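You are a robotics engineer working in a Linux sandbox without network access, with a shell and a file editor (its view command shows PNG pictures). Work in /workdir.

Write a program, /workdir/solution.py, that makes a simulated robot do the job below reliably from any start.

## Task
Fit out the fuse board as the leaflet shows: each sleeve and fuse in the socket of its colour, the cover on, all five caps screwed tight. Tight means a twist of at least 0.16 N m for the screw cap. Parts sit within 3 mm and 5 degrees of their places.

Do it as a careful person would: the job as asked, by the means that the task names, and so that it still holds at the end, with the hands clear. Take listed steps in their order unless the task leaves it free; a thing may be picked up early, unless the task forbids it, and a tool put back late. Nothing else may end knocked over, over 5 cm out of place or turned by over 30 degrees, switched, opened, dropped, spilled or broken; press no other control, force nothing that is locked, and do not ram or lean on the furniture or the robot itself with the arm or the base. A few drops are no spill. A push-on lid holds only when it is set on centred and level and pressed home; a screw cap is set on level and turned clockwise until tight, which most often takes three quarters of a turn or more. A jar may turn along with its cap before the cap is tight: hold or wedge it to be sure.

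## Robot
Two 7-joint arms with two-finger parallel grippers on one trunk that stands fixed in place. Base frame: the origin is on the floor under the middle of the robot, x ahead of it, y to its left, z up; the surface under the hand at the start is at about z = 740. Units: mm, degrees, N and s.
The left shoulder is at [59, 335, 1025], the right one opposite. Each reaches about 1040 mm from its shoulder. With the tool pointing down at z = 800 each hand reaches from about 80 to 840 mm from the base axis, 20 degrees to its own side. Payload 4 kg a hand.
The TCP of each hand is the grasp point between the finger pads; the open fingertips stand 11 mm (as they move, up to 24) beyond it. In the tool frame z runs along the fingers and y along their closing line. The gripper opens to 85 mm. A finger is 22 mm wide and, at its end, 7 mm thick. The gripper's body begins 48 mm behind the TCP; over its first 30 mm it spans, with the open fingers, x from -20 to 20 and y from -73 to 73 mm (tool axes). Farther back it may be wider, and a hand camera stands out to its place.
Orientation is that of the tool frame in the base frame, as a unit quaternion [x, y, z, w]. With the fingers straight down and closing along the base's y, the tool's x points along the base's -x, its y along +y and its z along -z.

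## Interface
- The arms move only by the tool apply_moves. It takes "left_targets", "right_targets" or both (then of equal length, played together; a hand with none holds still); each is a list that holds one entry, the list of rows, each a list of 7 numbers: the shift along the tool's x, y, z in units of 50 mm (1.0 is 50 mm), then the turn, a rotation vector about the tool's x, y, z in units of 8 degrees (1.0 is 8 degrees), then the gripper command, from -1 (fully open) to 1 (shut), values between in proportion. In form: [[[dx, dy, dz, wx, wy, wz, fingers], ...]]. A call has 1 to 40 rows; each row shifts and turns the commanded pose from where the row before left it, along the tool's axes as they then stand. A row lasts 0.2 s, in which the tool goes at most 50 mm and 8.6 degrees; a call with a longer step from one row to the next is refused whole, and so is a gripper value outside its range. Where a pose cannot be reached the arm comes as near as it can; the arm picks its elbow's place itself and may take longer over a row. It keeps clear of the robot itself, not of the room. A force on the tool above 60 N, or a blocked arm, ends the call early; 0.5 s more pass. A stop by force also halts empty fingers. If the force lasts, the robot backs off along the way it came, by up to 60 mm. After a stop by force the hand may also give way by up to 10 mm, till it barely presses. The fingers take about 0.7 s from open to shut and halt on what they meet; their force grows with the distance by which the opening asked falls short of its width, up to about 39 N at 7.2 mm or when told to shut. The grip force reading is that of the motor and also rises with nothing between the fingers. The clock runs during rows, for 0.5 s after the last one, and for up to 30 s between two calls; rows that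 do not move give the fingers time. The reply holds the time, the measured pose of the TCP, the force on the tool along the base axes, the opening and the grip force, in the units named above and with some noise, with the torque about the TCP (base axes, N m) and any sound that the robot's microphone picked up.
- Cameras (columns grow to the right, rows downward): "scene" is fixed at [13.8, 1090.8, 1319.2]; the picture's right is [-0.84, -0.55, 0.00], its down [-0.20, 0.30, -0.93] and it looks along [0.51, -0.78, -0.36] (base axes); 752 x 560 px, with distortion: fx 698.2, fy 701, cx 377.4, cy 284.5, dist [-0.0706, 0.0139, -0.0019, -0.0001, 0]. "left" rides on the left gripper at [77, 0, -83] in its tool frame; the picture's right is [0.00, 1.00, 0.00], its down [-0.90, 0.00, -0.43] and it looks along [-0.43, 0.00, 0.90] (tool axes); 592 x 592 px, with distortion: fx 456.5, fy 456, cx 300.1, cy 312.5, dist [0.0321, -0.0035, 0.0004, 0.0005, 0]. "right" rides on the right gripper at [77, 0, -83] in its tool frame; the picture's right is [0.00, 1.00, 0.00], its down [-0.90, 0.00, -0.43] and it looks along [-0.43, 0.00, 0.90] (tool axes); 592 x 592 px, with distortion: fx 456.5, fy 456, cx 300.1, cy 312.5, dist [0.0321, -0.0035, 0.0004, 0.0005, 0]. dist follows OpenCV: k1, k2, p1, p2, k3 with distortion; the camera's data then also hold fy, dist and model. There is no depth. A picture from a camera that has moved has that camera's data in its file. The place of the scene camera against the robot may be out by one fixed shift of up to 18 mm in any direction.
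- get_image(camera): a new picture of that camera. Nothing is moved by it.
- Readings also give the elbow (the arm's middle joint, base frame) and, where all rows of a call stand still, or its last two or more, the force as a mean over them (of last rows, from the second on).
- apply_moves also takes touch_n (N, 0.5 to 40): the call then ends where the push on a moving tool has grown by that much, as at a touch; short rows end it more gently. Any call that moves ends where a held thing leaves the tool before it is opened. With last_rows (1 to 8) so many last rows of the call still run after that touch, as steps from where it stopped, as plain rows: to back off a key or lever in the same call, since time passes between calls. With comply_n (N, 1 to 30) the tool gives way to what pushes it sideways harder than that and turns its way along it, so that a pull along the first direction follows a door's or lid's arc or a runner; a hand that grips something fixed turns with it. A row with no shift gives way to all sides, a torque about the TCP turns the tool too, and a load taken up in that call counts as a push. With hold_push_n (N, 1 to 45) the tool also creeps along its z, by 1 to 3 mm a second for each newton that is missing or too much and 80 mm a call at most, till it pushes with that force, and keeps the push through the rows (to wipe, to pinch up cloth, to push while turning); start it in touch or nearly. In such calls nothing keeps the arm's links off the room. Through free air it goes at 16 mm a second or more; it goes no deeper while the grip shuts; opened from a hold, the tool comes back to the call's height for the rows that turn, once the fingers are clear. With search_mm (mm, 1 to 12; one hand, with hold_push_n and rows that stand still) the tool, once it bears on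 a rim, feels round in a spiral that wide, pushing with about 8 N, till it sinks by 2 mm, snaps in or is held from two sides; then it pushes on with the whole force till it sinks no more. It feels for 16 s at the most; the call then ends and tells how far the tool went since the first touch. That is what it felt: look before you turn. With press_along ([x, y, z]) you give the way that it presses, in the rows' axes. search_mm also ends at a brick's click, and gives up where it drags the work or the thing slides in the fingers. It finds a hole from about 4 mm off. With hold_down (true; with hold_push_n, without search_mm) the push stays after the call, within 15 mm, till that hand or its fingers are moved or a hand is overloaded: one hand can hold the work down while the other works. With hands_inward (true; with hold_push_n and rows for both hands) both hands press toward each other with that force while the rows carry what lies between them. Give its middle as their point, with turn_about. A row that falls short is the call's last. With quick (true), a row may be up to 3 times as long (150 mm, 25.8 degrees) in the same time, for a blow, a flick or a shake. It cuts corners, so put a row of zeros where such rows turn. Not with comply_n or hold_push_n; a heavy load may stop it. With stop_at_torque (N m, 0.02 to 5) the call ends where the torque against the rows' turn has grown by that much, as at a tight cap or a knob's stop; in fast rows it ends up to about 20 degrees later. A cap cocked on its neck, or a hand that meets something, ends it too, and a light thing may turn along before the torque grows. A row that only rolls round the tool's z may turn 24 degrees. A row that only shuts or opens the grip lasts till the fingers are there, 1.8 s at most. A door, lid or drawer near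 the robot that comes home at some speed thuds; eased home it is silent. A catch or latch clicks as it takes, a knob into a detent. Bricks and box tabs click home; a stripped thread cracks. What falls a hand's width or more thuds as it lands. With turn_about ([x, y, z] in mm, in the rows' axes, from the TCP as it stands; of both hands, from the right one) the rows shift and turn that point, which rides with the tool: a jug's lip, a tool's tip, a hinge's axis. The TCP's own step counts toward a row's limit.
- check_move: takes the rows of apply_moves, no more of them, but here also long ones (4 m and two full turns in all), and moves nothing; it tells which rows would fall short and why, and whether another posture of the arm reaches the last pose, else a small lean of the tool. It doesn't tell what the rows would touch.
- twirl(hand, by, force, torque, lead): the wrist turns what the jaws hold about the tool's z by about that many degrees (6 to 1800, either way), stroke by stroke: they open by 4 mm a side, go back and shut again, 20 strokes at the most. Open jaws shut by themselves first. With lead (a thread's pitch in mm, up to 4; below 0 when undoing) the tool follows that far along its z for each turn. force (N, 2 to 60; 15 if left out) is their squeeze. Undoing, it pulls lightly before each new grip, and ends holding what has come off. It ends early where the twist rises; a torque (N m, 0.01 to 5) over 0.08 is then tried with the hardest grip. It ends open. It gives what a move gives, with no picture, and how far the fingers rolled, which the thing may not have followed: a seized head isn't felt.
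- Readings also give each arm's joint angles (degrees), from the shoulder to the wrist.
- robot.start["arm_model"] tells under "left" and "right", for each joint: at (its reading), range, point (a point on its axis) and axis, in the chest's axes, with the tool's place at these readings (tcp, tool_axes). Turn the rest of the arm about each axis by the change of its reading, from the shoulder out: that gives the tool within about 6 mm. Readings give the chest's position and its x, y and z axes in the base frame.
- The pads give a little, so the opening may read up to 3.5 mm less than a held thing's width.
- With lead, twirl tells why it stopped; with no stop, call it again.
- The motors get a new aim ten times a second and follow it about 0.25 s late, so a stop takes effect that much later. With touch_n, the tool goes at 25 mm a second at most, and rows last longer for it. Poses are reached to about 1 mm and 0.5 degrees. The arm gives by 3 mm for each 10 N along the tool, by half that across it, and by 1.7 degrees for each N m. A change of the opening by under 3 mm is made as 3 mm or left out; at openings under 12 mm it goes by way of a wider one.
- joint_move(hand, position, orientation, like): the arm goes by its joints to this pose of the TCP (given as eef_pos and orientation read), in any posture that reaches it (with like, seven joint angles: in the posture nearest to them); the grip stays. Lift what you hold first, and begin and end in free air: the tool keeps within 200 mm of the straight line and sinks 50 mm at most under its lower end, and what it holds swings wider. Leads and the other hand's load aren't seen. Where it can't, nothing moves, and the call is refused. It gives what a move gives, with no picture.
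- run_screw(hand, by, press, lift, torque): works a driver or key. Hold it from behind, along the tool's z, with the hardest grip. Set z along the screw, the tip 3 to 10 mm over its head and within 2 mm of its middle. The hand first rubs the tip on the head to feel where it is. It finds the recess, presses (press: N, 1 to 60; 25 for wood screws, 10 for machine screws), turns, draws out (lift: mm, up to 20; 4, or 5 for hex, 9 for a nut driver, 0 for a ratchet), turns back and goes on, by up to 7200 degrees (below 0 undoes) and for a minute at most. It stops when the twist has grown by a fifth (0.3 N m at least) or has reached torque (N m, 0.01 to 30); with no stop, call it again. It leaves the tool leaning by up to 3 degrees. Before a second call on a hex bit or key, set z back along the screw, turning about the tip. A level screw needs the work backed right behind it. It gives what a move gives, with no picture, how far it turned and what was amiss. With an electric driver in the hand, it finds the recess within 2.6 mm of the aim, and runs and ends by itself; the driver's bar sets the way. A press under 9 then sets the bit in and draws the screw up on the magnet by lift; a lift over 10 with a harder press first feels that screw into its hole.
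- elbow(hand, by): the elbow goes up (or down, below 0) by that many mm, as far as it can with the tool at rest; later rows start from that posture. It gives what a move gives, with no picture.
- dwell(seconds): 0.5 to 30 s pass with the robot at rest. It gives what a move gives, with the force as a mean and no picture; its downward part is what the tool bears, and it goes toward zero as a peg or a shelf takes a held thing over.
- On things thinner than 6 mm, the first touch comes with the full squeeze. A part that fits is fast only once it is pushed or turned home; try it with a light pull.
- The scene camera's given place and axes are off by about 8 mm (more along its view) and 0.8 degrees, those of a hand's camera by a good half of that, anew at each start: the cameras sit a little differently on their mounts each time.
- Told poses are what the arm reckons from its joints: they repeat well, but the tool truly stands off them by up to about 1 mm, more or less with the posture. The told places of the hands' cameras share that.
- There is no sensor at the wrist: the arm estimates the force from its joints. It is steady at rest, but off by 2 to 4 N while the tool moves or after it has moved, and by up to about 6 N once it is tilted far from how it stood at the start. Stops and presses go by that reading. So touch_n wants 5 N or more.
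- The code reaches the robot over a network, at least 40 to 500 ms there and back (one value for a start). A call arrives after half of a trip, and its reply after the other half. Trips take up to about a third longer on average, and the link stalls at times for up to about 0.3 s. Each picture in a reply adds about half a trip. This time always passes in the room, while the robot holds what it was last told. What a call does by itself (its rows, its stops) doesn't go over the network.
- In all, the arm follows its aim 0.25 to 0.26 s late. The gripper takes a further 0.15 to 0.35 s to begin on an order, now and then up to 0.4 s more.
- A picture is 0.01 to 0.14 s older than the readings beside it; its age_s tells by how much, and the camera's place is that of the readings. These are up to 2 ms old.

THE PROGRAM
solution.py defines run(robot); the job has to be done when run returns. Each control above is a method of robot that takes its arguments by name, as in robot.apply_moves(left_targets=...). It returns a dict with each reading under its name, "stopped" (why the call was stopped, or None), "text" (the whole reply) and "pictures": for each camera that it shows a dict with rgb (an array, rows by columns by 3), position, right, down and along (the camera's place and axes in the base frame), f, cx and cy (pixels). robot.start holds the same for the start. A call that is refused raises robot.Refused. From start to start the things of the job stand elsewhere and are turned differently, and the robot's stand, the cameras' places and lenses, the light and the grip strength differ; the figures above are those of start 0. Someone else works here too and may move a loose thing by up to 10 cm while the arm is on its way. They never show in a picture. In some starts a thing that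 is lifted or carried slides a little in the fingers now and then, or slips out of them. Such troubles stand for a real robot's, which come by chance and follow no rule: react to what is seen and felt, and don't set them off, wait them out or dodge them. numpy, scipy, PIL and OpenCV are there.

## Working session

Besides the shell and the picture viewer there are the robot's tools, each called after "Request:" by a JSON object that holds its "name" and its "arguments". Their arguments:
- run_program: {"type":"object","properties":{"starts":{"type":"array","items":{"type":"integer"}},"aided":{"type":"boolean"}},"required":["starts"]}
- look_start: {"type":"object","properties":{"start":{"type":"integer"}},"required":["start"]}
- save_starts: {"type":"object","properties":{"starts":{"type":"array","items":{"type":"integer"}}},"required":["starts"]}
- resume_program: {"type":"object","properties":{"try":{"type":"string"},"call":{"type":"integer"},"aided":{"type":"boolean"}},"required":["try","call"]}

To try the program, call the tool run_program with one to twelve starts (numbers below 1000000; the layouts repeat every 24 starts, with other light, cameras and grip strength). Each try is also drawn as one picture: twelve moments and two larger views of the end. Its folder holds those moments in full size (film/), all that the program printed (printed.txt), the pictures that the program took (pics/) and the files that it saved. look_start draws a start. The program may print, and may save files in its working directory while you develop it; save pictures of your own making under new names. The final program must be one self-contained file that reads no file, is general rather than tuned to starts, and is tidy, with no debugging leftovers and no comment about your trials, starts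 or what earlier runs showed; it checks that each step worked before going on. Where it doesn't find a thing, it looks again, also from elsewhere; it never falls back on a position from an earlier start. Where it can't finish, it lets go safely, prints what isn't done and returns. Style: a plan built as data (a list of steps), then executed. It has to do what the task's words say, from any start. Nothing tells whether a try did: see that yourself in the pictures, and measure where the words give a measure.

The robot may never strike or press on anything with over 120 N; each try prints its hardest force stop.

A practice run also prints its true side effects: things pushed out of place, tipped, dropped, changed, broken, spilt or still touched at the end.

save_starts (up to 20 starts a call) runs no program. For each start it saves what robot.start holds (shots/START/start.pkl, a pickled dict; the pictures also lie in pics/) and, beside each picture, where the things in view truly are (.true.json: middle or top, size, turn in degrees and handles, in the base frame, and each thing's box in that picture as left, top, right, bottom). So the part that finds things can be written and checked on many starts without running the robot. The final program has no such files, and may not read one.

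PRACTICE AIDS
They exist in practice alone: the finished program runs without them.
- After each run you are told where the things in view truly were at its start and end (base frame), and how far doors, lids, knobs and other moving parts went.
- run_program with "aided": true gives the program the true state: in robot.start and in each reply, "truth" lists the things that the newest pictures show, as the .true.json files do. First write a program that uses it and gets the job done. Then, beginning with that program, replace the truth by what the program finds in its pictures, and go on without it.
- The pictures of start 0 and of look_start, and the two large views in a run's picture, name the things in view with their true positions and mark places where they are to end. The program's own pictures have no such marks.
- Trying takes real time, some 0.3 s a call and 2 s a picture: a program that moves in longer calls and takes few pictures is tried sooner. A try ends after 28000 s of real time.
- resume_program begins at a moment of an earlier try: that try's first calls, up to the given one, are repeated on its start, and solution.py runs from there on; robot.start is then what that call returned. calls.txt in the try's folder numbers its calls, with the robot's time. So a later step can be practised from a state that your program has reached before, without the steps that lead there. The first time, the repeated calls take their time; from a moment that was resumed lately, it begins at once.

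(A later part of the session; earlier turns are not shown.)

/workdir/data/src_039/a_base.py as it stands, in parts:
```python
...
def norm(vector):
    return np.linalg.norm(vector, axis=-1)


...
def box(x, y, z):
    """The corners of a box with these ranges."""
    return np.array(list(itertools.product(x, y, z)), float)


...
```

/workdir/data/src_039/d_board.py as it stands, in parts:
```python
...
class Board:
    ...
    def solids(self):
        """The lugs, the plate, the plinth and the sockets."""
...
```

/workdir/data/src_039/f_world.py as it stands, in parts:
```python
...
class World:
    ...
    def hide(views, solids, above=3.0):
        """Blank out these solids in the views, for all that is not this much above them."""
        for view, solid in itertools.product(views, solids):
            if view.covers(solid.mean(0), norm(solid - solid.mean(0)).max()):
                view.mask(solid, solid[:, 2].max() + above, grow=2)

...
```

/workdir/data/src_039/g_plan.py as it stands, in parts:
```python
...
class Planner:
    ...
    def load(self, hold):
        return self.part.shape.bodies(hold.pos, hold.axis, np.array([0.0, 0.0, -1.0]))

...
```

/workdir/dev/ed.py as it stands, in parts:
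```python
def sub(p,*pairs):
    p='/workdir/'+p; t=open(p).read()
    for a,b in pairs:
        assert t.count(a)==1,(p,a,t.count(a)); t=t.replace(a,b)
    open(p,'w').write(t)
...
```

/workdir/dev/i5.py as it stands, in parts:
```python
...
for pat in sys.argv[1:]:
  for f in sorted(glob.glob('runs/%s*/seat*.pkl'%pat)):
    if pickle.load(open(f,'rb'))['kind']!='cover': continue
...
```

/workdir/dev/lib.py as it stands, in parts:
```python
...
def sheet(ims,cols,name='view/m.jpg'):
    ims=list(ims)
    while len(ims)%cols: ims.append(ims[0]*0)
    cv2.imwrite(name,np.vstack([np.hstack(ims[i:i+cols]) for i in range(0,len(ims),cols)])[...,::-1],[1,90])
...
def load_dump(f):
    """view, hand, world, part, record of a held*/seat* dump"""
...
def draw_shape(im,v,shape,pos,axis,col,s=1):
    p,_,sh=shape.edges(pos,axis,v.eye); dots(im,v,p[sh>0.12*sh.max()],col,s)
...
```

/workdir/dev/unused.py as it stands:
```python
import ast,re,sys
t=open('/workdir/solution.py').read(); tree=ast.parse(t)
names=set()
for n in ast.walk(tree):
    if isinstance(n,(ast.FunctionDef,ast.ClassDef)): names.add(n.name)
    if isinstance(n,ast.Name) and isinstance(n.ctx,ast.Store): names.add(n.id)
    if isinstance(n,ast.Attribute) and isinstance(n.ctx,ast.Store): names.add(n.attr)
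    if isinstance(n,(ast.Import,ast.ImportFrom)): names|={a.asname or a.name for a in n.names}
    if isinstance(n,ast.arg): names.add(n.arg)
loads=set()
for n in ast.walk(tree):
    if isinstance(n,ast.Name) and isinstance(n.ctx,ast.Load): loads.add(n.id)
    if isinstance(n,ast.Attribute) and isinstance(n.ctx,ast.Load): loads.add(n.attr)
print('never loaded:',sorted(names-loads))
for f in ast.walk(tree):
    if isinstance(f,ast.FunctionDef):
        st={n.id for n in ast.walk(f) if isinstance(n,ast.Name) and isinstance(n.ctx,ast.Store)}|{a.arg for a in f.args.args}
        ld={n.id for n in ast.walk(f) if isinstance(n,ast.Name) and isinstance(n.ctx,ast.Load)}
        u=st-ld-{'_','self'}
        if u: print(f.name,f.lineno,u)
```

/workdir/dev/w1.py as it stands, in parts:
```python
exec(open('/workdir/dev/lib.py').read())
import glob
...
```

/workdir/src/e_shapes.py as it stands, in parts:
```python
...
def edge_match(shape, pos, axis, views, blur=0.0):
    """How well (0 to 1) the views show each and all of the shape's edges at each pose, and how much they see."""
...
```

```bash
cd /workdir && export OMP_NUM_THREADS=1 OPENBLAS_NUM_THREADS=1 && cat > dev/w2.py <<'E'
exec(open('/workdir/dev/lib.py').read())
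ims=[]
for f in sys.argv[1:]:
    v,h,W,part,d=load_dump(f); pos,axis=d['place']
    W.hide([v], W.solids(t for t in W.things if t.fitted and t is not part), -1.0)
    zs=np.arange(-4,6,1.); S=[]
    for z in zs:
        sh=box((-.6,0,.6),(-.6,0,.6),[z]); S.append(edge_match(part.shape,pos+sh,np.broadcast_to(axis,sh.shape),[v])[0].max())
    print(f,d['result'],np.array(S))
    im=cv2.resize(v.raw,None,fx=2,fy=2,interpolation=cv2.INTER_CUBIC); draw_shape(im,v,part.shape,pos,axis,(255,255,255),2)
    if d['result'] is not None: draw_shape(im,v,part.shape,pos+d['result'],axis,(255,0,255),2)
    ims.append(cv2.resize(im,(900,900),interpolation=cv2.INTER_AREA))
sheet(ims[:1],1)
E
python dev/w2.py runs/040_start135/seat0146.pkl; awk '$1>=130 && $1<=150' runs/040_start135/log.txt | cut -c1-200; for r in runs/03[79]_* runs/040_*; do grep -A4 "take  cover" $r/log.txt | grep height | tail -1 | cut -c12-30; done | tr '\n' ' '
```

```text
runs/040_start135/seat0146.pkl [ 0.6  0.6 -3. ] [0.54 0.6  0.58 0.57 0.57 0.44 0.36 0.32 0.31 0.33]
 136   318 take  cover l [693.3 139.4 752. ] yaw 270 tilt 12 open 67 w 54.0 hold [ 0.6  0.  16.6] lag [-0.  -0.6 -0.2] 
 138   321   held  d [0. 0. 0.] ang 0.0 same was 
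 142   328   lower ok yaw 270 tilt 12 at [598.  123.6 780.3] off [ 0.4  0.3 -2.3]  
 146   334   height -3.0  
  height -2.5     height 0.5     height 0.0     height 0.0     height 0.0     height 0.0     height 0.5     height 0.0     height 0.5     height 0.0     height 0.0     height 0.0     height 0.0     height 1.0     height 0.0     height 0.0     height -2.5     height 0.0     height -1.5     height -3.0     height 0.0   
```

View /workdir/view/m.jpg

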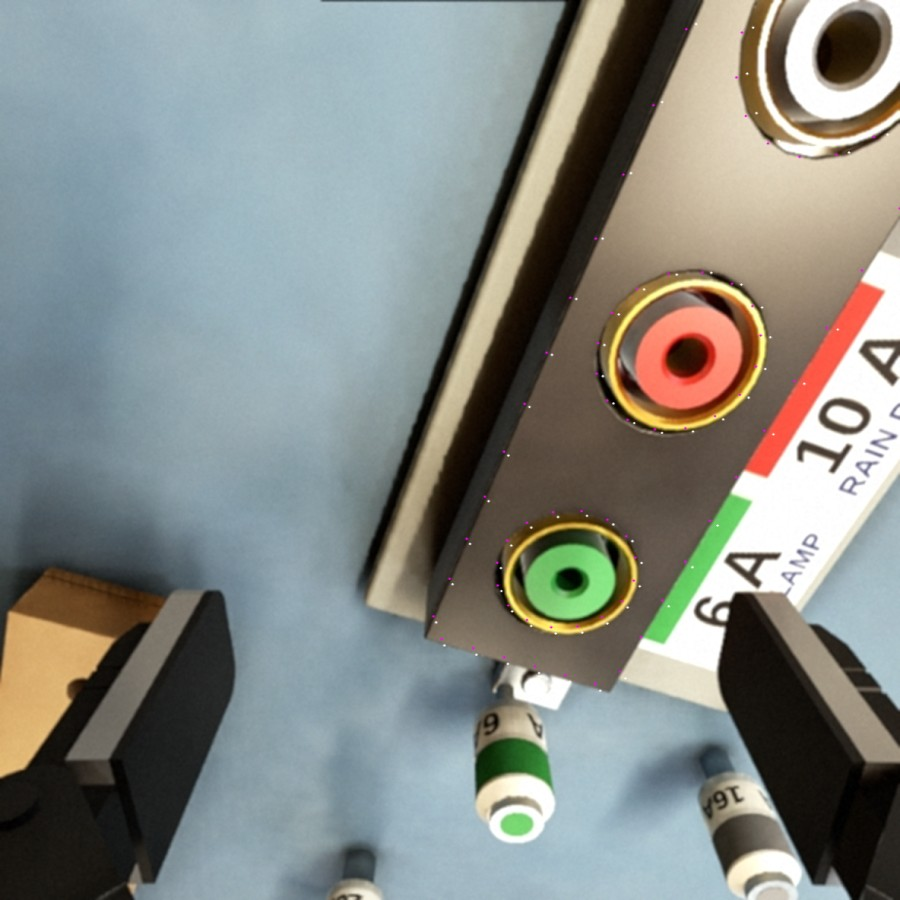

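```bash
cd /workdir && export OMP_NUM_THREADS=1 OPENBLAS_NUM_THREADS=1 && cat > dev/w3.py <<'E'
exec(open('/workdir/dev/lib.py').read())
n=0
for f in sorted(sum((glob.glob(r+'/seat*.pkl') for r in sys.argv[1:]),[])):
    try: v,h,W,part,d=load_dump(f)
    except Exception as e: continue
    pos,axis=d['place']; n+=1
    W.hide([v], W.solids(t for t in W.things if t.fitted and t is not part), -1.0)
    near = box((-0.6, 0.0, 0.6), (-0.6, 0.0, 0.6), np.arange(-4.0, 20.0, 0.5))
    sh = np.vstack([near + along * axis for along in part.shape.likenesses])
    S=edge_match(part.shape,pos+sh,np.broadcast_to(axis,sh.shape),[v])[0]
    thr=W.FELL_IN_SEAT if part.pos is None else W.PUT_IN_SEAT
    out=[]
    for lo in (-4,-2):
        s=np.where(sh[:,2]>=lo,S,0); out.append((s.max()>thr, bool(s.max()>thr and norm(sh[s.argmax()])<3.4), s.max(), sh[s.argmax()]))
    if out[0][:2]!=out[1][:2] or (out[0][3][2]<-2 and out[0][2]>thr-.12): print(f,part.kind,'lost' if part.pos is None else '',thr,*['%s %s %.2f %s'%o for o in out])
E
ls -d runs/03[2-9]_* runs/040_* | xargs -P 4 -n 4 python dev/w3.py
```

```text
runs/033_start3/seat0202.pkl cover  0.43 True True 0.59 [ 0.  -0.6 -3. ] True True 0.59 [ 0.6 -0.6 -1.5]
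runs/037_start111/seat0149.pkl cover  0.43 True True 0.63 [ 0.6  0.6 -2.5] True True 0.61 [ 0.6  0.  -2. ]
runs/040_start135/seat0146.pkl cover  0.43 True True 0.60 [ 0.6  0.6 -3. ] True True 0.58 [ 0.6  0.6 -2. ]
runs/040_start132/seat0180.pkl cover  0.43 True True 0.60 [-0.6 -0.6 -2.5] True True 0.58 [0.  0.6 0. ]
```

```bash
cd /workdir && python - <<'E'
exec(open('/workdir/dev/ed.py').read())
sub('src/f_world.py',('np.arange(-4.0, 20.0, 0.5)','np.arange(-2.0, 20.0, 0.5)'))
E
python dev/build.py && python dev/unused.py && awk 'length>120{print FILENAME": "FNR": "length}' solution.py; grep -n -i "truth\|pickle\|open(\|debug\|trial\|TODO\|print(" solution.py; diff data/solution_clean_037.py solution.py; cp solution.py data/solution_final_041.py
```

```text
built 1728 lines
never loaded: ['_', 'run', 'tighten']
edges 791 {'eye'}
paints 798 {'eye'}
588:        def misses(trial):
591:                points = outline(trial, view)[0]
593:            return np.concatenate(gaps + [(trial - guess) / slack * 0.3])
1706:                print(f"Trying again: {trouble}.")
1722:        print(f"Stopped: {trouble}.")
1726:        print(f"The hands are not clear: {trouble}.")
1728:    print(f"Not done: {left}." if steps else "The fuse board is fitted out.")
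1040c1040,1041
<     hardly shows, so that is believed only if it makes the outline fit clearly better.
---
>     hardly shows, so that is believed only if it makes the outline fit clearly better, and a
>     slight one toward the camera is not believed at all.
1063c1064,1066
<     return max(fits, key=lambda fit: fit[0])[1:]
---
>     _, place, axis = max(fits, key=lambda fit: fit[0])
>     nearer = (pos - place) @ sight
>     return place + sight * nearer * (0.0 < nearer < 4.0), axis
1197c1200
<         near = box((-0.6, 0.0, 0.6), (-0.6, 0.0, 0.6), np.arange(-4.0, 20.0, 0.5))
---
>         near = box((-0.6, 0.0, 0.6), (-0.6, 0.0, 0.6), np.arange(-2.0, 20.0, 0.5))
1582c1585
<         return hand.pos[2] < pose.pos[2]
---
>         return hand.pos[2] <= pose.pos[2]
```

```bash
cd /workdir && cmp solution.py data/solution_final_041.py && echo same && ls runs | tail -3
```

```text
same
040_start134
040_start135
040_start136
```

Request:
{"name": "run_program", "arguments": {"starts": [137,138,139,140,141,142,143]}}

```text
start 137: the program ran to its end; ended at 1493 s after 449 calls; force stops 0; side effects: none; picture: runs/041_start137/film.png
truly, at the start (base frame, mm): fuse cover middle [461.0, -258.0, 752.0], turned -47.0 degrees; green gauge sleeve middle [694.0, 128.0, 749.0], turned -166.0 degrees; six amp fuse middle [500.0, 388.0, 765.0], turned 161.0 degrees; red gauge sleeve middle [567.0, 288.0, 749.0], turned 122.0 degrees; ten amp fuse middle [475.0, 335.0, 765.0], turned -2.0 degrees; grey gauge sleeve middle [688.0, 8.0, 749.0], turned -92.0 degrees; sixteen amp fuse middle [623.0, 238.0, 765.0], turned 54.0 degrees; blue gauge sleeve middle [567.0, 225.0, 749.0], turned -19.0 degrees; twenty amp fuse middle [502.0, 232.0, 765.0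], turned 37.0 degrees; yellow gauge sleeve middle [477.0, 55.0, 749.0], turned -120.0 degrees; twenty-five amp fuse middle [881.0, 368.0, 765.0], turned -160.0 degrees; screw cap middle [680.0, -192.0, 757.0], turned 120.0 degrees; screw cap middle [425.0, -24.0, 757.0], turned 15.0 degrees; screw cap middle [746.0, -63.0, 757.0], turned -147.0 degrees; screw cap middle [561.0, -459.0, 757.0], turned -104.0 degrees; screw cap middle [769.0, -163.0, 757.0], turned -60.0 degrees
truly, at the end (base frame, mm): fuse cover middle [598.0, 21.0, 762.0], turned 90.0 degrees; six amp fuse middle [597.0, 140.0, 786.0], turned 161.0 degrees; ten amp fuse middle [598.0, 81.0, 786.0], turned -3.0 degrees; sixteen amp fuse middle [598.0, 20.0, 786.0], turned 54.0 degrees; blue gauge sleeve middle [598.0, -40.0, 766.0], turned -20.0 degrees; twenty amp fuse middle [598.0, -40.0, 786.0], turned 37.0 degrees; yellow gauge sleeve middle [598.0, -99.0, 766.0], turned -117.0 degrees; twenty-five amp fuse middle [599.0, -100.0, 786.0], turned -165.0 degrees; screw cap middle [598.0, -40.0, 792.0], turned 1.0 degrees; screw cap middle [598.0, 140.0, 792.0], turned 61.0 degrees; screw cap middle [598.0, 80.0, 792.0], turned -1.0 degrees; screw cap middle [598.0, -100.0, 792.0], turned 59.0 degrees; screw cap middle [598.0, 20.0, 792.0], turned 48.0 degrees; fuse holder middle [710.0, 335.0, 751.0], turned -90.0 degrees
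The fuse board is fitted out.

start 138: the program ran to its end; ended at 1240 s after 389 calls; force stops 0; side effects: none; picture: runs/041_start138/film.png
truly, at the start (base frame, mm): fuse cover middle [704.0, 103.0, 752.0], turned -96.0 degrees; green gauge sleeve middle [533.0, 299.0, 749.0], turned 57.0 degrees; six amp fuse middle [595.0, 354.0, 765.0], turned 84.0 degrees; red gauge sleeve middle [442.0, 252.0, 749.0], turned 102.0 degrees; ten amp fuse middle [624.0, 452.0, 765.0], turned 162.0 degrees; grey gauge sleeve middle [496.0, 465.0, 749.0], turned -73.0 degrees; sixteen amp fuse middle [538.0, 369.0, 765.0], turned -170.0 degrees; blue gauge sleeve middle [624.0, 578.0, 749.0], turned 110.0 degrees; twenty amp fuse middle [790.0, 170.0, 765.0], turned 138.0 degrees; yellow gauge sleeve middle [889.0, 350.0, 749.0], turned -132.0 degrees; twenty-five amp fuse middle [585.0, 400.0, 765.0], turned 153.0 degrees; screw cap middle [721.0, -257.0, 757.0], turned 137.0 degrees; screw cap middle [641.0, -315.0, 757.0], turned -180.0 degrees; screw cap middle [729.0, -109.0, 757.0], turned 114.0 degrees; screw cap middle [579.0, -131.0, 757.0], turned 124.0 degrees; screw cap middle [654.0, -151.0, 757.0], turned -138.0 degrees
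truly, at the end (base frame, mm): fuse cover middle [598.0, 120.0, 762.0], turned -90.0 degrees; ten amp fuse middle [598.0, 181.0, 786.0], turned 163.0 degrees; sixteen amp fuse middle [598.0, 120.0, 786.0], turned -171.0 degrees; twenty amp fuse middle [598.0, 61.0, 786.0], turned 138.0 degrees; twenty-five amp fuse middle [598.0, 1.0, 786.0], turned 153.0 degrees; screw cap middle [598.0, 60.0, 792.0], turned 30.0 degrees; screw cap middle [598.0, 0.0, 792.0], turned -44.0 degrees; screw cap middle [598.0, 240.0, 792.0], turned 16.0 degrees; screw cap middle [598.0, 180.0, 792.0], turned -104.0 degrees; screw cap middle [598.0, 120.0, 792.0], turned -28.0 degrees; fuse holder middle [710.0, 435.0, 751.0], turned -90.0 degrees
The fuse board is fitted out.

start 139: the program ran to its end; ended at 1286 s after 392 calls; force stops 0; side effects: none; picture: runs/041_start139/film.png
truly, at the start (base frame, mm): fuse cover middle [726.0, 22.0, 752.0], turned -86.0 degrees; green gauge sleeve middle [572.0, 425.0, 749.0], turned -164.0 degrees; six amp fuse middle [520.0, 263.0, 765.0], turned 68.0 degrees; red gauge sleeve middle [548.0, 523.0, 749.0], turned -14.0 degrees; ten amp fuse middle [638.0, 393.0, 765.0], turned 75.0 degrees; grey gauge sleeve middle [468.0, 227.0, 749.0], turned -102.0 degrees; sixteen amp fuse middle [579.0, 310.0, 765.0], turned 93.0 degrees; blue gauge sleeve middle [755.0, 211.0, 749.0], turned -176.0 degrees; twenty amp fuse middle [815.0, 522.0, 765.0], turned -75.0 degrees; yellow gauge sleeve middle [432.0, 411.0, 749.0], turned 18.0 degrees; twenty-five amp fuse middle [651.0, 298.0, 765.0], turned 73.0 degrees; screw cap middle [661.0, -248.0, 757.0], turned -140.0 degrees; screw cap middle [453.0, -235.0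, 757.0], turned -154.0 degrees; screw cap middle [730.0, -269.0, 757.0], turned 169.0 degrees; screw cap middle [605.0, -193.0, 757.0], turned -127.0 degrees; screw cap middle [685.0, -364.0, 757.0], turned -109.0 degrees
truly, at the end (base frame, mm): fuse cover middle [598.0, 71.0, 762.0], turned -90.0 degrees; six amp fuse middle [597.0, 191.0, 786.0], turned 68.0 degrees; ten amp fuse middle [598.0, 130.0, 786.0], turned 76.0 degrees; sixteen amp fuse middle [598.0, 70.0, 786.0], turned 54.0 degrees; twenty amp fuse middle [598.0, 11.0, 786.0], turned -75.0 degrees; yellow gauge sleeve middle [598.0, -50.0, 766.0], turned 1.0 degrees; twenty-five amp fuse middle [597.0, -50.0, 786.0], turned 73.0 degrees; screw cap middle [598.0, 70.0, 792.0], turned -1.0 degrees; screw cap middle [598.0, 130.0, 792.0], turned 1.0 degrees; screw cap middle [598.0, 10.0, 792.0], turned -45.0 degrees; screw cap middle [598.0, 190.0, 792.0], turned 1.0 degrees; screw cap middle [598.0, -50.0, 792.0], turned 69.0 degrees; fuse holder middle [710.0, 385.0, 751.0], turned -90.0 degrees
The fuse board is fitted out.

start 140: the program ran to its end; ended at 1366 s after 437 calls; force stops 0; side effects: none; picture: runs/041_start140/film.png
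truly, at the start (base frame, mm): fuse cover middle [712.0, -82.0, 752.0], turned -89.0 degrees; green gauge sleeve middle [486.0, -107.0, 749.0], turned -14.0 degrees; six amp fuse middle [652.0, -133.0, 765.0], turned -56.0 degrees; red gauge sleeve middle [834.0, 237.0, 749.0], turned 96.0 degrees; ten amp fuse middle [475.0, 257.0, 765.0], turned 36.0 degrees; grey gauge sleeve middle [490.0, -61.0, 749.0], turned 161.0 degrees; sixteen amp fuse middle [611.0, 344.0, 765.0], turned -121.0 degrees; blue gauge sleeve middle [451.0, 37.0, 749.0], turned -165.0 degrees; twenty amp fuse middle [622.0, 272.0, 765.0], turned -91.0 degrees; yellow gauge sleeve middle [409.0, -49.0, 749.0], turned 126.0 degrees; twenty-five amp fuse middle [514.0, 383.0, 765.0], turned -158.0 degrees; screw cap middle [689.0, -420.0, 757.0], turned 55.0 degrees; screw cap middle [598.0, -317.0, 757.0], turned -91.0 degrees; screw cap middle [426.0, -379.0, 757.0], turned 118.0 degrees; screw cap middle [542.0, -503.0, 757.0], turned 25.0 degrees; screw cap middle [687.0, -325.0, 757.0], turned -117.0 degrees
truly, at the end (base frame, mm): fuse cover middle [598.0, -80.0, 762.0], turned -90.0 degrees; six amp fuse middle [598.0, 40.0, 786.0], turned -56.0 degrees; ten amp fuse middle [598.0, -20.0, 786.0], turned 36.0 degrees; grey gauge sleeve middle [598.0, -80.0, 766.0], turned 143.0 degrees; twenty amp fuse middle [598.0, -140.0, 786.0], turned -91.0 degrees; yellow gauge sleeve middle [598.0, -200.0, 766.0], turned 106.0 degrees; twenty-five amp fuse middle [598.0, -200.0, 786.0], turned 102.0 degrees; screw cap middle [598.0, -140.0, 792.0], turned 106.0 degrees; screw cap middle [598.0, 40.0, 792.0], turned 4.0 degrees; screw cap middle [598.0, -80.0, 792.0], turned 32.0 degrees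; screw cap middle [598.0, -200.0, 792.0], turned 78.0 degrees; screw cap middle [598.0, -20.0, 792.0], turned 0.0 degrees
Trying again: the fingers did not get a proper hold of the sleeve.
The fuse board is fitted out.

start 141: the program ran to its end; ended at 1502 s after 473 calls; force stops 0; side effects: none; picture: runs/041_start141/film.png
truly, at the start (base frame, mm): fuse cover middle [716.0, 24.0, 752.0], turned -90.0 degrees; green gauge sleeve middle [445.0, 4.0, 749.0], turned 33.0 degrees; six amp fuse middle [626.0, 486.0, 765.0], turned 142.0 degrees; red gauge sleeve middle [650.0, 204.0, 749.0], turned 48.0 degrees; ten amp fuse middle [771.0, 510.0, 765.0], turned -166.0 degrees; grey gauge sleeve middle [455.0, 304.0, 749.0], turned -150.0 degrees; sixteen amp fuse middle [777.0, 182.0, 765.0], turned -90.0 degrees; blue gauge sleeve middle [448.0, 117.0, 749.0], turned 52.0 degrees; twenty amp fuse middle [632.0, 337.0, 765.0], turned -108.0 degrees; yellow gauge sleeve middle [479.0, 165.0, 749.0], turned -74.0 degrees; twenty-five amp fuse middle [493.0, 440.0, 765.0], turned -97.0 degrees; screw cap middle [497.0, -127.0, 757.0], turned 29.0 degrees; screw cap middle [783.0, -303.0, 757.0], turned 7.0 degrees; screw cap middle [523.0, -264.0, 757.0], turned -76.0 degrees; screw cap middle [555.0, -349.0, 757.0], turned -43.0 degrees; screw cap middle [618.0, -246.0, 757.0], turned -11.0 degrees
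truly, at the end (base frame, mm): fuse cover middle [598.0, 20.0, 762.0], turned -90.0 degrees; six amp fuse middle [598.0, 141.0, 786.0], turned 142.0 degrees; ten amp fuse middle [598.0, 81.0, 786.0], turned -166.0 degrees; sixteen amp fuse middle [598.0, 20.0, 786.0], turned -90.0 degrees; blue gauge sleeve middle [598.0, -39.0, 766.0], turned 51.0 degrees; twenty-five amp fuse middle [598.0, -99.0, 786.0], turned 158.0 degrees; screw cap middle [598.0, 140.0, 792.0], turned -141.0 degrees; screw cap middle [598.0, -40.0, 792.0], turned 13.0 degrees; screw cap middle [598.0, 20.0, 792.0], turned -14.0 degrees; screw cap middle [598.0, -100.0, 792.0], turned 61.0 degrees; screw cap middle [598.0, 80.0, 792.0], turned 3.0 degrees; fuse holder middle [710.0, 335.0, 751.0], turned -90.0 degrees
The fuse board is fitted out.

start 142: the program ran to its end; ended at 1513 s after 423 calls; force stops 0; side effects: none; picture: runs/041_start142/film.png
truly, at the start (base frame, mm): fuse cover middle [795.0, 58.0, 752.0], turned -85.0 degrees; green gauge sleeve middle [690.0, 482.0, 749.0], turned -63.0 degrees; six amp fuse middle [551.0, 440.0, 765.0], turned 125.0 degrees; red gauge sleeve middle [784.0, 256.0, 749.0], turned -98.0 degrees; ten amp fuse middle [897.0, 436.0, 765.0], turned 25.0 degrees; grey gauge sleeve middle [550.0, 544.0, 749.0], turned -33.0 degrees; sixteen amp fuse middle [502.0, 244.0, 765.0], turned 68.0 degrees; blue gauge sleeve middle [780.0, 630.0, 749.0], turned -48.0 degrees; twenty amp fuse middle [633.0, 495.0, 765.0], turned -172.0 degrees; yellow gauge sleeve middle [577.0, 340.0, 749.0], turned -45.0 degrees; twenty-five amp fuse middle [718.0, 190.0, 765.0], turned 132.0 degrees; screw cap middle [489.0, 143.0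, 757.0], turned -72.0 degrees; screw cap middle [705.0, -197.0, 757.0], turned -98.0 degrees; screw cap middle [634.0, -180.0, 757.0], turned 34.0 degrees; screw cap middle [525.0, -86.0, 757.0], turned 173.0 degrees; screw cap middle [778.0, -314.0, 757.0], turned 163.0 degrees
truly, at the end (base frame, mm): fuse cover middle [649.0, 120.0, 762.0], turned -90.0 degrees; six amp fuse middle [647.0, 241.0, 786.0], turned 125.0 degrees; ten amp fuse middle [647.0, 180.0, 786.0], turned 25.0 degrees; sixteen amp fuse middle [647.0, 120.0, 786.0], turned 68.0 degrees; twenty amp fuse middle [648.0, 60.0, 786.0], turned -171.0 degrees; twenty-five amp fuse middle [649.0, 0.0, 786.0], turned 132.0 degrees; screw cap middle [648.0, 240.0, 792.0], turned -44.0 degrees; screw cap middle [648.0, 60.0, 792.0], turned 2.0 degrees; screw cap middle [648.0, 120.0, 792.0], turned 0.0 degrees; screw cap middle [648.0, 180.0, 792.0], turned 17.0 degrees; screw cap middle [648.0, 0.0, 792.0], turned -45.0 degrees; fuse holder middle [760.0, 435.0, 751.0], turned -90.0 degrees
The fuse board is fitted out.

start 143: the program ran to its end; ended at 1639 s after 548 calls; force stops 0; side effects: none; picture: runs/041_start143/film.png
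truly, at the start (base frame, mm): fuse cover middle [708.0, 12.0, 752.0], turned -89.0 degrees; green gauge sleeve middle [772.0, -28.0, 749.0], turned 7.0 degrees; six amp fuse middle [476.0, 128.0, 765.0], turned -172.0 degrees; red gauge sleeve middle [651.0, 229.0, 749.0], turned -26.0 degrees; ten amp fuse middle [613.0, 505.0, 765.0], turned -98.0 degrees; grey gauge sleeve middle [432.0, 251.0, 749.0], turned 31.0 degrees; sixteen amp fuse middle [488.0, 453.0, 765.0], turned 173.0 degrees; blue gauge sleeve middle [649.0, 379.0, 749.0], turned 117.0 degrees; twenty amp fuse middle [777.0, 176.0, 765.0], turned -103.0 degrees; yellow gauge sleeve middle [600.0, 246.0, 749.0], turned 8.0 degrees; twenty-five amp fuse middle [387.0, 274.0, 765.0], turned -130.0 degrees; screw cap middle [367.0, -205.0, 757.0], turned -165.0 degrees; screw cap middle [434.0, -25.0, 757.0], turned -91.0 degrees; screw cap middle [741.0, -388.0, 757.0], turned -99.0 degrees; screw cap middle [456.0, -153.0, 757.0], turned -36.0 degrees; screw cap middle [770.0, -290.0, 757.0], turned -40.0 degrees
truly, at the end (base frame, mm): fuse cover middle [598.0, 20.0, 762.0], turned -90.0 degrees; ten amp fuse middle [598.0, 80.0, 786.0], turned -98.0 degrees; sixteen amp fuse middle [598.0, 20.0, 786.0], turned 173.0 degrees; twenty amp fuse middle [598.0, -40.0, 786.0], turned -104.0 degrees; yellow gauge sleeve middle [599.0, -100.0, 766.0], turned 4.0 degrees; screw cap middle [598.0, 80.0, 792.0], turned 15.0 degrees; screw cap middle [598.0, 20.0, 792.0], turned -1.0 degrees; screw cap middle [598.0, -100.0, 792.0], turned -10.0 degrees; screw cap middle [598.0, 140.0, 792.0], turned 14.0 degrees; screw cap middle [598.0, -40.0, 792.0], turned -86.0 degrees; fuse holder middle [710.0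, 335.0, 751.0], turned -90.0 degrees
The fuse board is fitted out.
```

```bash
cd /workdir; ls runs/041_start140 runs/041_start140/film; ls runs/041_start140/pics | wc -l; ls runs/041_start140/pics | head -40 | tr '\n' ' '; head -5 runs/041_start140/calls.txt | cut -c1-200; grep -n twirl runs/041_start140/calls.txt | cut -c1-260
```

```text
runs/041_start140:
calls.txt
film
film.png
pics
printed.txt
solution.py

runs/041_start140/film:
00_0s.png
01_42s.png
02_84s.png
03_125s.png
04_180s.png
05_256s.png
06_354s.png
07_496s.png
08_680s.png
09_868s.png
10_1112s.png
11_1366s.png
166
000_left.json 000_left.png 000_right.json 000_right.png 000_scene.json 000_scene.png 006_left.json 006_left.png 009_left.json 009_left.png 011_left.json 011_left.png 014_left.json 014_left.png 016_left.json 016_left.png 019_left.json 019_left.png 024_right.json 024_right.png 027_right.json 027_right.png 029_right.json 029_right.png 032_right.json 032_right.png 034_right.json 034_right.png 037_right.json 037_right.png 043_left.json 043_left.png 045_left.json 045_left.png 048_left.json 048_left.png 053_right.json 053_right.png 055_right.json 055_right.png 1 6.8 s joint_move
2 13.8 s joint_move
3 16.2 s apply_moves
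4 16.3 s get_image
5 19.1 s apply_moves
320:320 822.9 s twirl
348:348 959.1 s twirl
380:380 1111.8 s twirl
406:406 1232.3 s twirl
432:432 1356.2 s twirl
```

Request:
{"name": "run_program", "arguments": {"starts": [144,145,146,147,148,149,150]}}

```text
start 144: the program ran to its end; ended at 1555 s after 489 calls; force stops 0; side effects: none; picture: runs/042_start144/film.png
truly, at the start (base frame, mm): fuse cover middle [759.0, -223.0, 752.0], turned -89.0 degrees; green gauge sleeve middle [481.0, -51.0, 749.0], turned 137.0 degrees; six amp fuse middle [771.0, 126.0, 765.0], turned 173.0 degrees; red gauge sleeve middle [574.0, 411.0, 749.0], turned -102.0 degrees; ten amp fuse middle [515.0, 66.0, 765.0], turned -32.0 degrees; grey gauge sleeve middle [681.0, 154.0, 749.0], turned 119.0 degrees; sixteen amp fuse middle [772.0, -35.0, 765.0], turned 137.0 degrees; blue gauge sleeve middle [690.0, 270.0, 749.0], turned -72.0 degrees; twenty amp fuse middle [443.0, 80.0, 765.0], turned -103.0 degrees; yellow gauge sleeve middle [898.0, 311.0, 749.0], turned 99.0 degrees; twenty-five amp fuse middle [618.0, 286.0, 765.0], turned -104.0 degrees; screw cap middle [567.0, -400.0, 757.0], turned -168.0 degrees; screw cap middle [450.0, -233.0, 757.0], turned 156.0 degrees; screw cap middle [636.0, -310.0, 757.0], turned -111.0 degrees; screw cap middle [575.0, -214.0, 757.0], turned -71.0 degrees; screw cap middle [757.0, -502.0, 757.0], turned -119.0 degrees
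truly, at the end (base frame, mm): fuse cover middle [649.0, -29.0, 762.0], turned -90.0 degrees; sixteen amp fuse middle [648.0, -29.0, 786.0], turned 137.0 degrees; twenty amp fuse middle [648.0, -89.0, 786.0], turned -103.0 degrees; yellow gauge sleeve middle [648.0, -150.0, 766.0], turned 110.0 degrees; screw cap middle [648.0, -90.0, 792.0], turned 109.0 degrees; screw cap middle [648.0, 30.0, 792.0], turned 144.0 degrees; screw cap middle [648.0, -30.0, 792.0], turned 1.0 degrees; screw cap middle [648.0, 90.0, 792.0], turned 4.0 degrees; screw cap middle [648.0, -150.0, 792.0], turned 13.0 degrees
The fuse board is fitted out.

start 145: the program ran to its end; ended at 1443 s after 443 calls; force stops 0; side effects: none; picture: runs/042_start145/film.png
truly, at the start (base frame, mm): fuse cover middle [690.0, 50.0, 752.0], turned -90.0 degrees; green gauge sleeve middle [547.0, 597.0, 749.0], turned 26.0 degrees; six amp fuse middle [766.0, 355.0, 765.0], turned -60.0 degrees; red gauge sleeve middle [559.0, 454.0, 749.0], turned -174.0 degrees; ten amp fuse middle [635.0, 344.0, 765.0], turned -142.0 degrees; grey gauge sleeve middle [607.0, 293.0, 749.0], turned 36.0 degrees; sixteen amp fuse middle [733.0, 601.0, 765.0], turned -161.0 degrees; blue gauge sleeve middle [460.0, 384.0, 749.0], turned 78.0 degrees; twenty amp fuse middle [444.0, 299.0, 765.0], turned -38.0 degrees; yellow gauge sleeve middle [636.0, 460.0, 749.0], turned 73.0 degrees; twenty-five amp fuse middle [503.0, 399.0, 765.0], turned -125.0 degrees; screw cap middle [628.0, -180.0, 757.0], turned 150.0 degrees; screw cap middle [824.0, -162.0, 757.0], turned 129.0 degrees; screw cap middle [421.0, -198.0, 757.0], turned -146.0 degrees; screw cap middle [485.0, -203.0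, 757.0], turned -49.0 degrees; screw cap middle [785.0, -14.0, 757.0], turned 28.0 degrees
truly, at the end (base frame, mm): fuse cover middle [598.0, 70.0, 762.0], turned -90.0 degrees; six amp fuse middle [598.0, 190.0, 786.0], turned -60.0 degrees; ten amp fuse middle [598.0, 131.0, 786.0], turned -142.0 degrees; sixteen amp fuse middle [599.0, 70.0, 786.0], turned -161.0 degrees; twenty amp fuse middle [599.0, 11.0, 786.0], turned -113.0 degrees; yellow gauge sleeve middle [598.0, -50.0, 766.0], turned 72.0 degrees; twenty-five amp fuse middle [598.0, -49.0, 786.0], turned 160.0 degrees; screw cap middle [598.0, 70.0, 792.0], turned 15.0 degrees; screw cap middle [598.0, 130.0, 792.0], turned -15.0 degrees; screw cap middle [598.0, 10.0, 792.0], turned -45.0 degrees; screw cap middle [598.0, -50.0, 792.0], turned 75.0 degrees; screw cap middle [598.0, 190.0, 792.0], turned 69.0 degrees; fuse holder middle [710.0, 385.0, 751.0], turned -90.0 degrees
Trying again: the fingers did not get a proper hold of the sleeve.
The fuse board is fitted out.

start 146: the program ran to its end; ended at 1602 s after 538 calls; force stops 0; side effects: none; picture: runs/042_start146/film.png
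truly, at the start (base frame, mm): fuse cover middle [388.0, -154.0, 752.0], turned 97.0 degrees; green gauge sleeve middle [655.0, 327.0, 749.0], turned 24.0 degrees; six amp fuse middle [603.0, 341.0, 765.0], turned 91.0 degrees; red gauge sleeve middle [787.0, 23.0, 749.0], turned -5.0 degrees; ten amp fuse middle [632.0, 180.0, 765.0], turned 3.0 degrees; grey gauge sleeve middle [553.0, 251.0, 749.0], turned -20.0 degrees; sixteen amp fuse middle [708.0, -136.0, 765.0], turned 50.0 degrees; blue gauge sleeve middle [569.0, 142.0, 749.0], turned 136.0 degrees; twenty amp fuse middle [808.0, 177.0, 765.0], turned -175.0 degrees; yellow gauge sleeve middle [590.0, 451.0, 749.0], turned -132.0 degrees; twenty-five amp fuse middle [794.0, 339.0, 750.0], turned 88.0 degrees; screw cap middle [763.0, -251.0, 757.0], turned 26.0 degrees; screw cap middle [725.0, -443.0, 757.0], turned -41.0 degrees; screw cap middle [783.0, -338.0, 757.0], turned 141.0 degrees; screw cap middle [514.0, -332.0, 757.0], turned -44.0 degrees; screw cap middle [733.0, -76.0, 757.0], turned -72.0 degrees
truly, at the end (base frame, mm): fuse cover middle [598.0, -80.0, 762.0], turned 90.0 degrees; six amp fuse middle [598.0, 40.0, 786.0], turned 91.0 degrees; red gauge sleeve middle [599.0, -19.0, 766.0], turned -70.0 degrees; grey gauge sleeve middle [598.0, -81.0, 766.0], turned -23.0 degrees; sixteen amp fuse middle [598.0, -81.0, 786.0], turned 49.0 degrees; blue gauge sleeve middle [598.0, -140.0, 766.0], turned 139.0 degrees; twenty amp fuse middle [599.0, -140.0, 786.0], turned -175.0 degrees; screw cap middle [598.0, -20.0, 792.0], turned 32.0 degrees; screw cap middle [598.0, -200.0, 792.0], turned 47.0 degrees; screw cap middle [598.0, -140.0, 792.0], turned 106.0 degrees; screw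 cap middle [598.0, -80.0, 792.0], turned 60.0 degrees; screw cap middle [598.0, 40.0, 792.0], turned -9.0 degrees
Trying again: the fingers did not get a proper hold of the sleeve.
The fuse board is fitted out.

start 147: the program ran to its end; ended at 1571 s after 531 calls; force stops 0; side effects: none; picture: runs/042_start147/film.png
truly, at the start (base frame, mm): fuse cover middle [707.0, -92.0, 752.0], turned -91.0 degrees; green gauge sleeve middle [777.0, 158.0, 749.0], turned -48.0 degrees; six amp fuse middle [463.0, 129.0, 765.0], turned -124.0 degrees; red gauge sleeve middle [430.0, -37.0, 749.0], turned 132.0 degrees; ten amp fuse middle [382.0, 75.0, 765.0], turned -114.0 degrees; grey gauge sleeve middle [846.0, 279.0, 749.0], turned 116.0 degrees; sixteen amp fuse middle [512.0, 378.0, 765.0], turned -165.0 degrees; blue gauge sleeve middle [408.0, 254.0, 749.0], turned 147.0 degrees; twenty amp fuse middle [832.0, 230.0, 765.0], turned 90.0 degrees; yellow gauge sleeve middle [704.0, 456.0, 749.0], turned 157.0 degrees; twenty-five amp fuse middle [603.0, 168.0, 765.0], turned 32.0 degrees; screw cap middle [862.0, -488.0, 757.0], turned -105.0 degrees; screw cap middle [607.0, -355.0, 757.0], turned -151.0 degrees; screw cap middle [839.0, -415.0, 757.0], turned -51.0 degrees; screw cap middle [431.0, -222.0, 757.0], turned 97.0 degrees; screw cap middle [697.0, -511.0, 757.0], turned -149.0 degrees
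truly, at the end (base frame, mm): fuse cover middle [598.0, -80.0, 762.0], turned -90.0 degrees; six amp fuse middle [598.0, 40.0, 786.0], turned -124.0 degrees; ten amp fuse middle [598.0, -20.0, 786.0], turned -113.0 degrees; sixteen amp fuse middle [599.0, -80.0, 786.0], turned 105.0 degrees; blue gauge sleeve middle [598.0, -140.0, 766.0], turned 142.0 degrees; yellow gauge sleeve middle [598.0, -201.0, 766.0], turned 156.0 degrees; twenty-five amp fuse middle [598.0, -201.0, 786.0], turned 33.0 degrees; screw cap middle [598.0, -140.0, 792.0], turned -25.0 degrees; screw cap middle [598.0, -20.0, 792.0], turned -42.0 degrees; screw cap middle [598.0, -80.0, 792.0], turned -118.0 degrees; screw cap middle [598.0, 40.0, 792.0], turned -112.0 degrees; screw cap middle [598.0, -200.0, 792.0], turned 81.0 degrees
Trying again: the fingers did not get a proper hold of the cap.
The fuse board is fitted out.

start 148: the program ran to its end; ended at 1283 s after 368 calls; force stops 0; side effects: none; picture: runs/042_start148/film.png
truly, at the start (base frame, mm): fuse cover middle [748.0, 31.0, 752.0], turned -93.0 degrees; green gauge sleeve middle [768.0, 311.0, 749.0], turned -137.0 degrees; six amp fuse middle [652.0, -33.0, 765.0], turned 41.0 degrees; red gauge sleeve middle [478.0, 288.0, 749.0], turned -109.0 degrees; ten amp fuse middle [578.0, 315.0, 765.0], turned -97.0 degrees; grey gauge sleeve middle [613.0, 382.0, 749.0], turned 71.0 degrees; sixteen amp fuse middle [610.0, 465.0, 765.0], turned 43.0 degrees; blue gauge sleeve middle [613.0, 248.0, 749.0], turned 48.0 degrees; twenty amp fuse middle [468.0, 233.0, 765.0], turned -15.0 degrees; yellow gauge sleeve middle [460.0, 343.0, 749.0], turned 168.0 degrees; twenty-five amp fuse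 middle [776.0, 465.0, 765.0], turned 93.0 degrees; screw cap middle [655.0, -266.0, 757.0], turned 104.0 degrees; screw cap middle [372.0, -149.0, 757.0], turned 12.0 degrees; screw cap middle [396.0, -298.0, 757.0], turned 104.0 degrees; screw cap middle [768.0, -201.0, 757.0], turned 148.0 degrees; screw cap middle [729.0, -367.0, 757.0], turned -147.0 degrees
truly, at the end (base frame, mm): fuse cover middle [598.0, 20.0, 762.0], turned -90.0 degrees; six amp fuse middle [598.0, 140.0, 786.0], turned 40.0 degrees; ten amp fuse middle [599.0, 81.0, 786.0], turned -97.0 degrees; sixteen amp fuse middle [598.0, 20.0, 786.0], turned 43.0 degrees; blue gauge sleeve middle [598.0, -40.0, 766.0], turned 46.0 degrees; twenty-five amp fuse middle [599.0, -99.0, 786.0], turned 93.0 degrees; screw cap middle [598.0, 20.0, 792.0], turned 45.0 degrees; screw cap middle [598.0, 140.0, 792.0], turned 60.0 degrees; screw cap middle [598.0, -40.0, 792.0], turned -106.0 degrees; screw cap middle [598.0, 80.0, 792.0], turned 1.0 degrees; screw cap middle [598.0, -100.0, 792.0], turned 61.0 degrees; fuse holder middle [710.0, 335.0, 751.0], turned -90.0 degrees
The fuse board is fitted out.

start 149: the program ran to its end; ended at 1482 s after 475 calls; force stops 0; side effects: none; picture: runs/042_start149/film.png
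truly, at the start (base frame, mm): fuse cover middle [700.0, -100.0, 752.0], turned -86.0 degrees; green gauge sleeve middle [635.0, 174.0, 749.0], turned 149.0 degrees; six amp fuse middle [582.0, 189.0, 765.0], turned 70.0 degrees; red gauge sleeve middle [820.0, 243.0, 749.0], turned -87.0 degrees; ten amp fuse middle [650.0, 363.0, 765.0], turned 98.0 degrees; grey gauge sleeve middle [418.0, -26.0, 749.0], turned -72.0 degrees; sixteen amp fuse middle [776.0, 64.0, 765.0], turned 72.0 degrees; blue gauge sleeve middle [445.0, 160.0, 749.0], turned -168.0 degrees; twenty amp fuse middle [767.0, -200.0, 765.0], turned 44.0 degrees; yellow gauge sleeve middle [485.0, 229.0, 749.0], turned -21.0 degrees; twenty-five amp fuse middle [491.0, 181.0, 765.0], turned 85.0 degrees; screw cap middle [597.0, -356.0, 757.0], turned -65.0 degrees; screw cap middle [483.0, -228.0, 757.0], turned 82.0 degrees; screw cap middle [450.0, -311.0, 757.0], turned -31.0 degrees; screw cap middle [436.0, -116.0, 757.0], turned 39.0 degrees; screw cap middle [567.0, -448.0, 757.0], turned 0.0 degrees
truly, at the end (base frame, mm): fuse cover middle [598.0, -80.0, 762.0], turned -90.0 degrees; six amp fuse middle [597.0, 40.0, 786.0], turned 70.0 degrees; ten amp fuse middle [598.0, -20.0, 786.0], turned 98.0 degrees; grey gauge sleeve middle [599.0, -80.0, 766.0], turned -49.0 degrees; twenty amp fuse middle [598.0, -140.0, 786.0], turned 43.0 degrees; yellow gauge sleeve middle [597.0, -199.0, 766.0], turned -24.0 degrees; twenty-five amp fuse middle [597.0, -199.0, 786.0], turned 84.0 degrees; screw cap middle [598.0, -140.0, 792.0], turned 60.0 degrees; screw cap middle [598.0, -20.0, 792.0], turned -46.0 degrees; screw cap middle [598.0, -80.0, 792.0], turned -59.0 degrees; screw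 cap middle [598.0, 40.0, 792.0], turned -105.0 degrees; screw cap middle [598.0, -200.0, 792.0], turned 59.0 degrees
Trying again: the fingers did not get a proper hold of the sleeve.
Trying again: the right arm did not get there: stopped in row 5 (right hand): the held thing left the tool; the commanded pose is now the measured one.
The fuse board is fitted out.

start 150: the program ran to its end; ended at 1379 s after 426 calls; force stops 0; side effects: none; picture: runs/042_start150/film.png
truly, at the start (base frame, mm): fuse cover middle [710.0, 22.0, 752.0], turned -91.0 degrees; green gauge sleeve middle [926.0, 284.0, 749.0], turned 77.0 degrees; six amp fuse middle [455.0, 132.0, 765.0], turned -129.0 degrees; red gauge sleeve middle [637.0, 437.0, 749.0], turned 28.0 degrees; ten amp fuse middle [766.0, 253.0, 765.0], turned 113.0 degrees; grey gauge sleeve middle [774.0, 4.0, 749.0], turned 159.0 degrees; sixteen amp fuse middle [549.0, 295.0, 765.0], turned -100.0 degrees; blue gauge sleeve middle [599.0, 301.0, 749.0], turned -66.0 degrees; twenty amp fuse middle [627.0, 371.0, 765.0], turned -131.0 degrees; yellow gauge sleeve middle [769.0, 354.0, 749.0], turned 101.0 degrees; twenty-five amp fuse middle [645.0, 263.0, 765.0], turned 40.0 degrees; screw cap middle [442.0, -164.0, 757.0], turned 59.0 degrees; screw cap middle [701.0, -191.0, 757.0], turned 137.0 degrees; screw cap middle [574.0, -422.0, 757.0], turned 1.0 degrees; screw cap middle [479.0, -239.0, 757.0], turned 101.0 degrees; screw cap middle [601.0, -271.0, 757.0], turned -138.0 degrees
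truly, at the end (base frame, mm): fuse cover middle [598.0, 20.0, 762.0], turned -90.0 degrees; six amp fuse middle [597.0, 141.0, 786.0], turned -128.0 degrees; ten amp fuse middle [598.0, 80.0, 786.0], turned 113.0 degrees; sixteen amp fuse middle [598.0, 21.0, 786.0], turned -101.0 degrees; blue gauge sleeve middle [598.0, -40.0, 766.0], turned -71.0 degrees; twenty amp fuse middle [598.0, -40.0, 786.0], turned -131.0 degrees; yellow gauge sleeve middle [598.0, -100.0, 766.0], turned 102.0 degrees; twenty-five amp fuse middle [598.0, -100.0, 786.0], turned 39.0 degrees; screw cap middle [598.0, 140.0, 792.0], turned -2.0 degrees; screw cap middle [598.0, 80.0, 792.0], turned -1.0 degrees; screw cap middle [598.0, -100.0, 792.0], turned 60.0 degrees; screw cap middle [598.0, 20.0, 792.0], turned -106.0 degrees; screw cap middle [598.0, -40.0, 792.0], turned -1.0 degrees; fuse holder middle [710.0, 335.0, 751.0], turned -90.0 degrees
The fuse board is fitted out.
```

```bash
cd /workdir; cat runs/041_start140/pics/043_left.json; echo; cat > dev/x1.py <<'E'
import glob,json,numpy as np,cv2
mid={137:(598,20),138:(598,120),139:(598,70),140:(598,-80),141:(598,20),142:(648,120),143:(598,20),144:(648,-30),145:(598,70),146:(598,-80),147:(598,-80),148:(598,20),149:(598,-80),150:(598,20)}
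rows=[]
for s,(x,y) in mid.items():
    d=glob.glob('/workdir/runs/04[12]_start%d'%s)[0]
    P=[(f,json.load(open(f))) for f in sorted(glob.glob(d+'/pics/*.json')) if 'scene' not in f]
    row=[]
    for camz,z in ((919,772),(954,795)):
        for k in range(5):
            p=np.array([x,y+(2-k)*60,z],float); im=np.zeros((110,110,3),np.uint8); best=None
            for f,c in P:
                e=np.array(c['position']); r=np.linalg.norm((e-p)[:2]); l=np.array([c['right'],c['down'],c['along']])@(p-e)
                if abs(e[2]-camz)<12 and abs(r-167)<14 and abs(l[0])<14 and abs(c['along'][2]+.9)<.03: best=f,c,l
            if best:
                f,c,l=best; u=(c['f']*l[0]/l[2]+c['cx'],c['f']*l[1]/l[2]+c['cy']); n=int(c['f']/l[2]*64)
                im=cv2.resize(cv2.getRectSubPix(cv2.imread(f[:-4]+'png'),(n,n),u),(110,110),interpolation=cv2.INTER_AREA)
            row.append(im)
    row=np.hstack(row); cv2.putText(row,str(s),(2,14),0,.5,(255,0,255),2); rows.append(row)
cv2.imwrite('/workdir/view/final_seats.jpg',np.vstack(rows),[1,90])
E
python dev/x1.py
```

```text
{"position": [647.8, 2.2, 972.5], "right": [0.7784, -0.6279, 0.0042], "down": [-0.5681, -0.7016, 0.4302], "along": [-0.2671, -0.3373, -0.9028], "f": 456.5, "cx": 300.1, "cy": 312.5, "fy": 456.0, "dist": [0.0321, -0.0035, 0.0004, 0.0005, 0], "model": "radial", "age_s": 0.112}
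```

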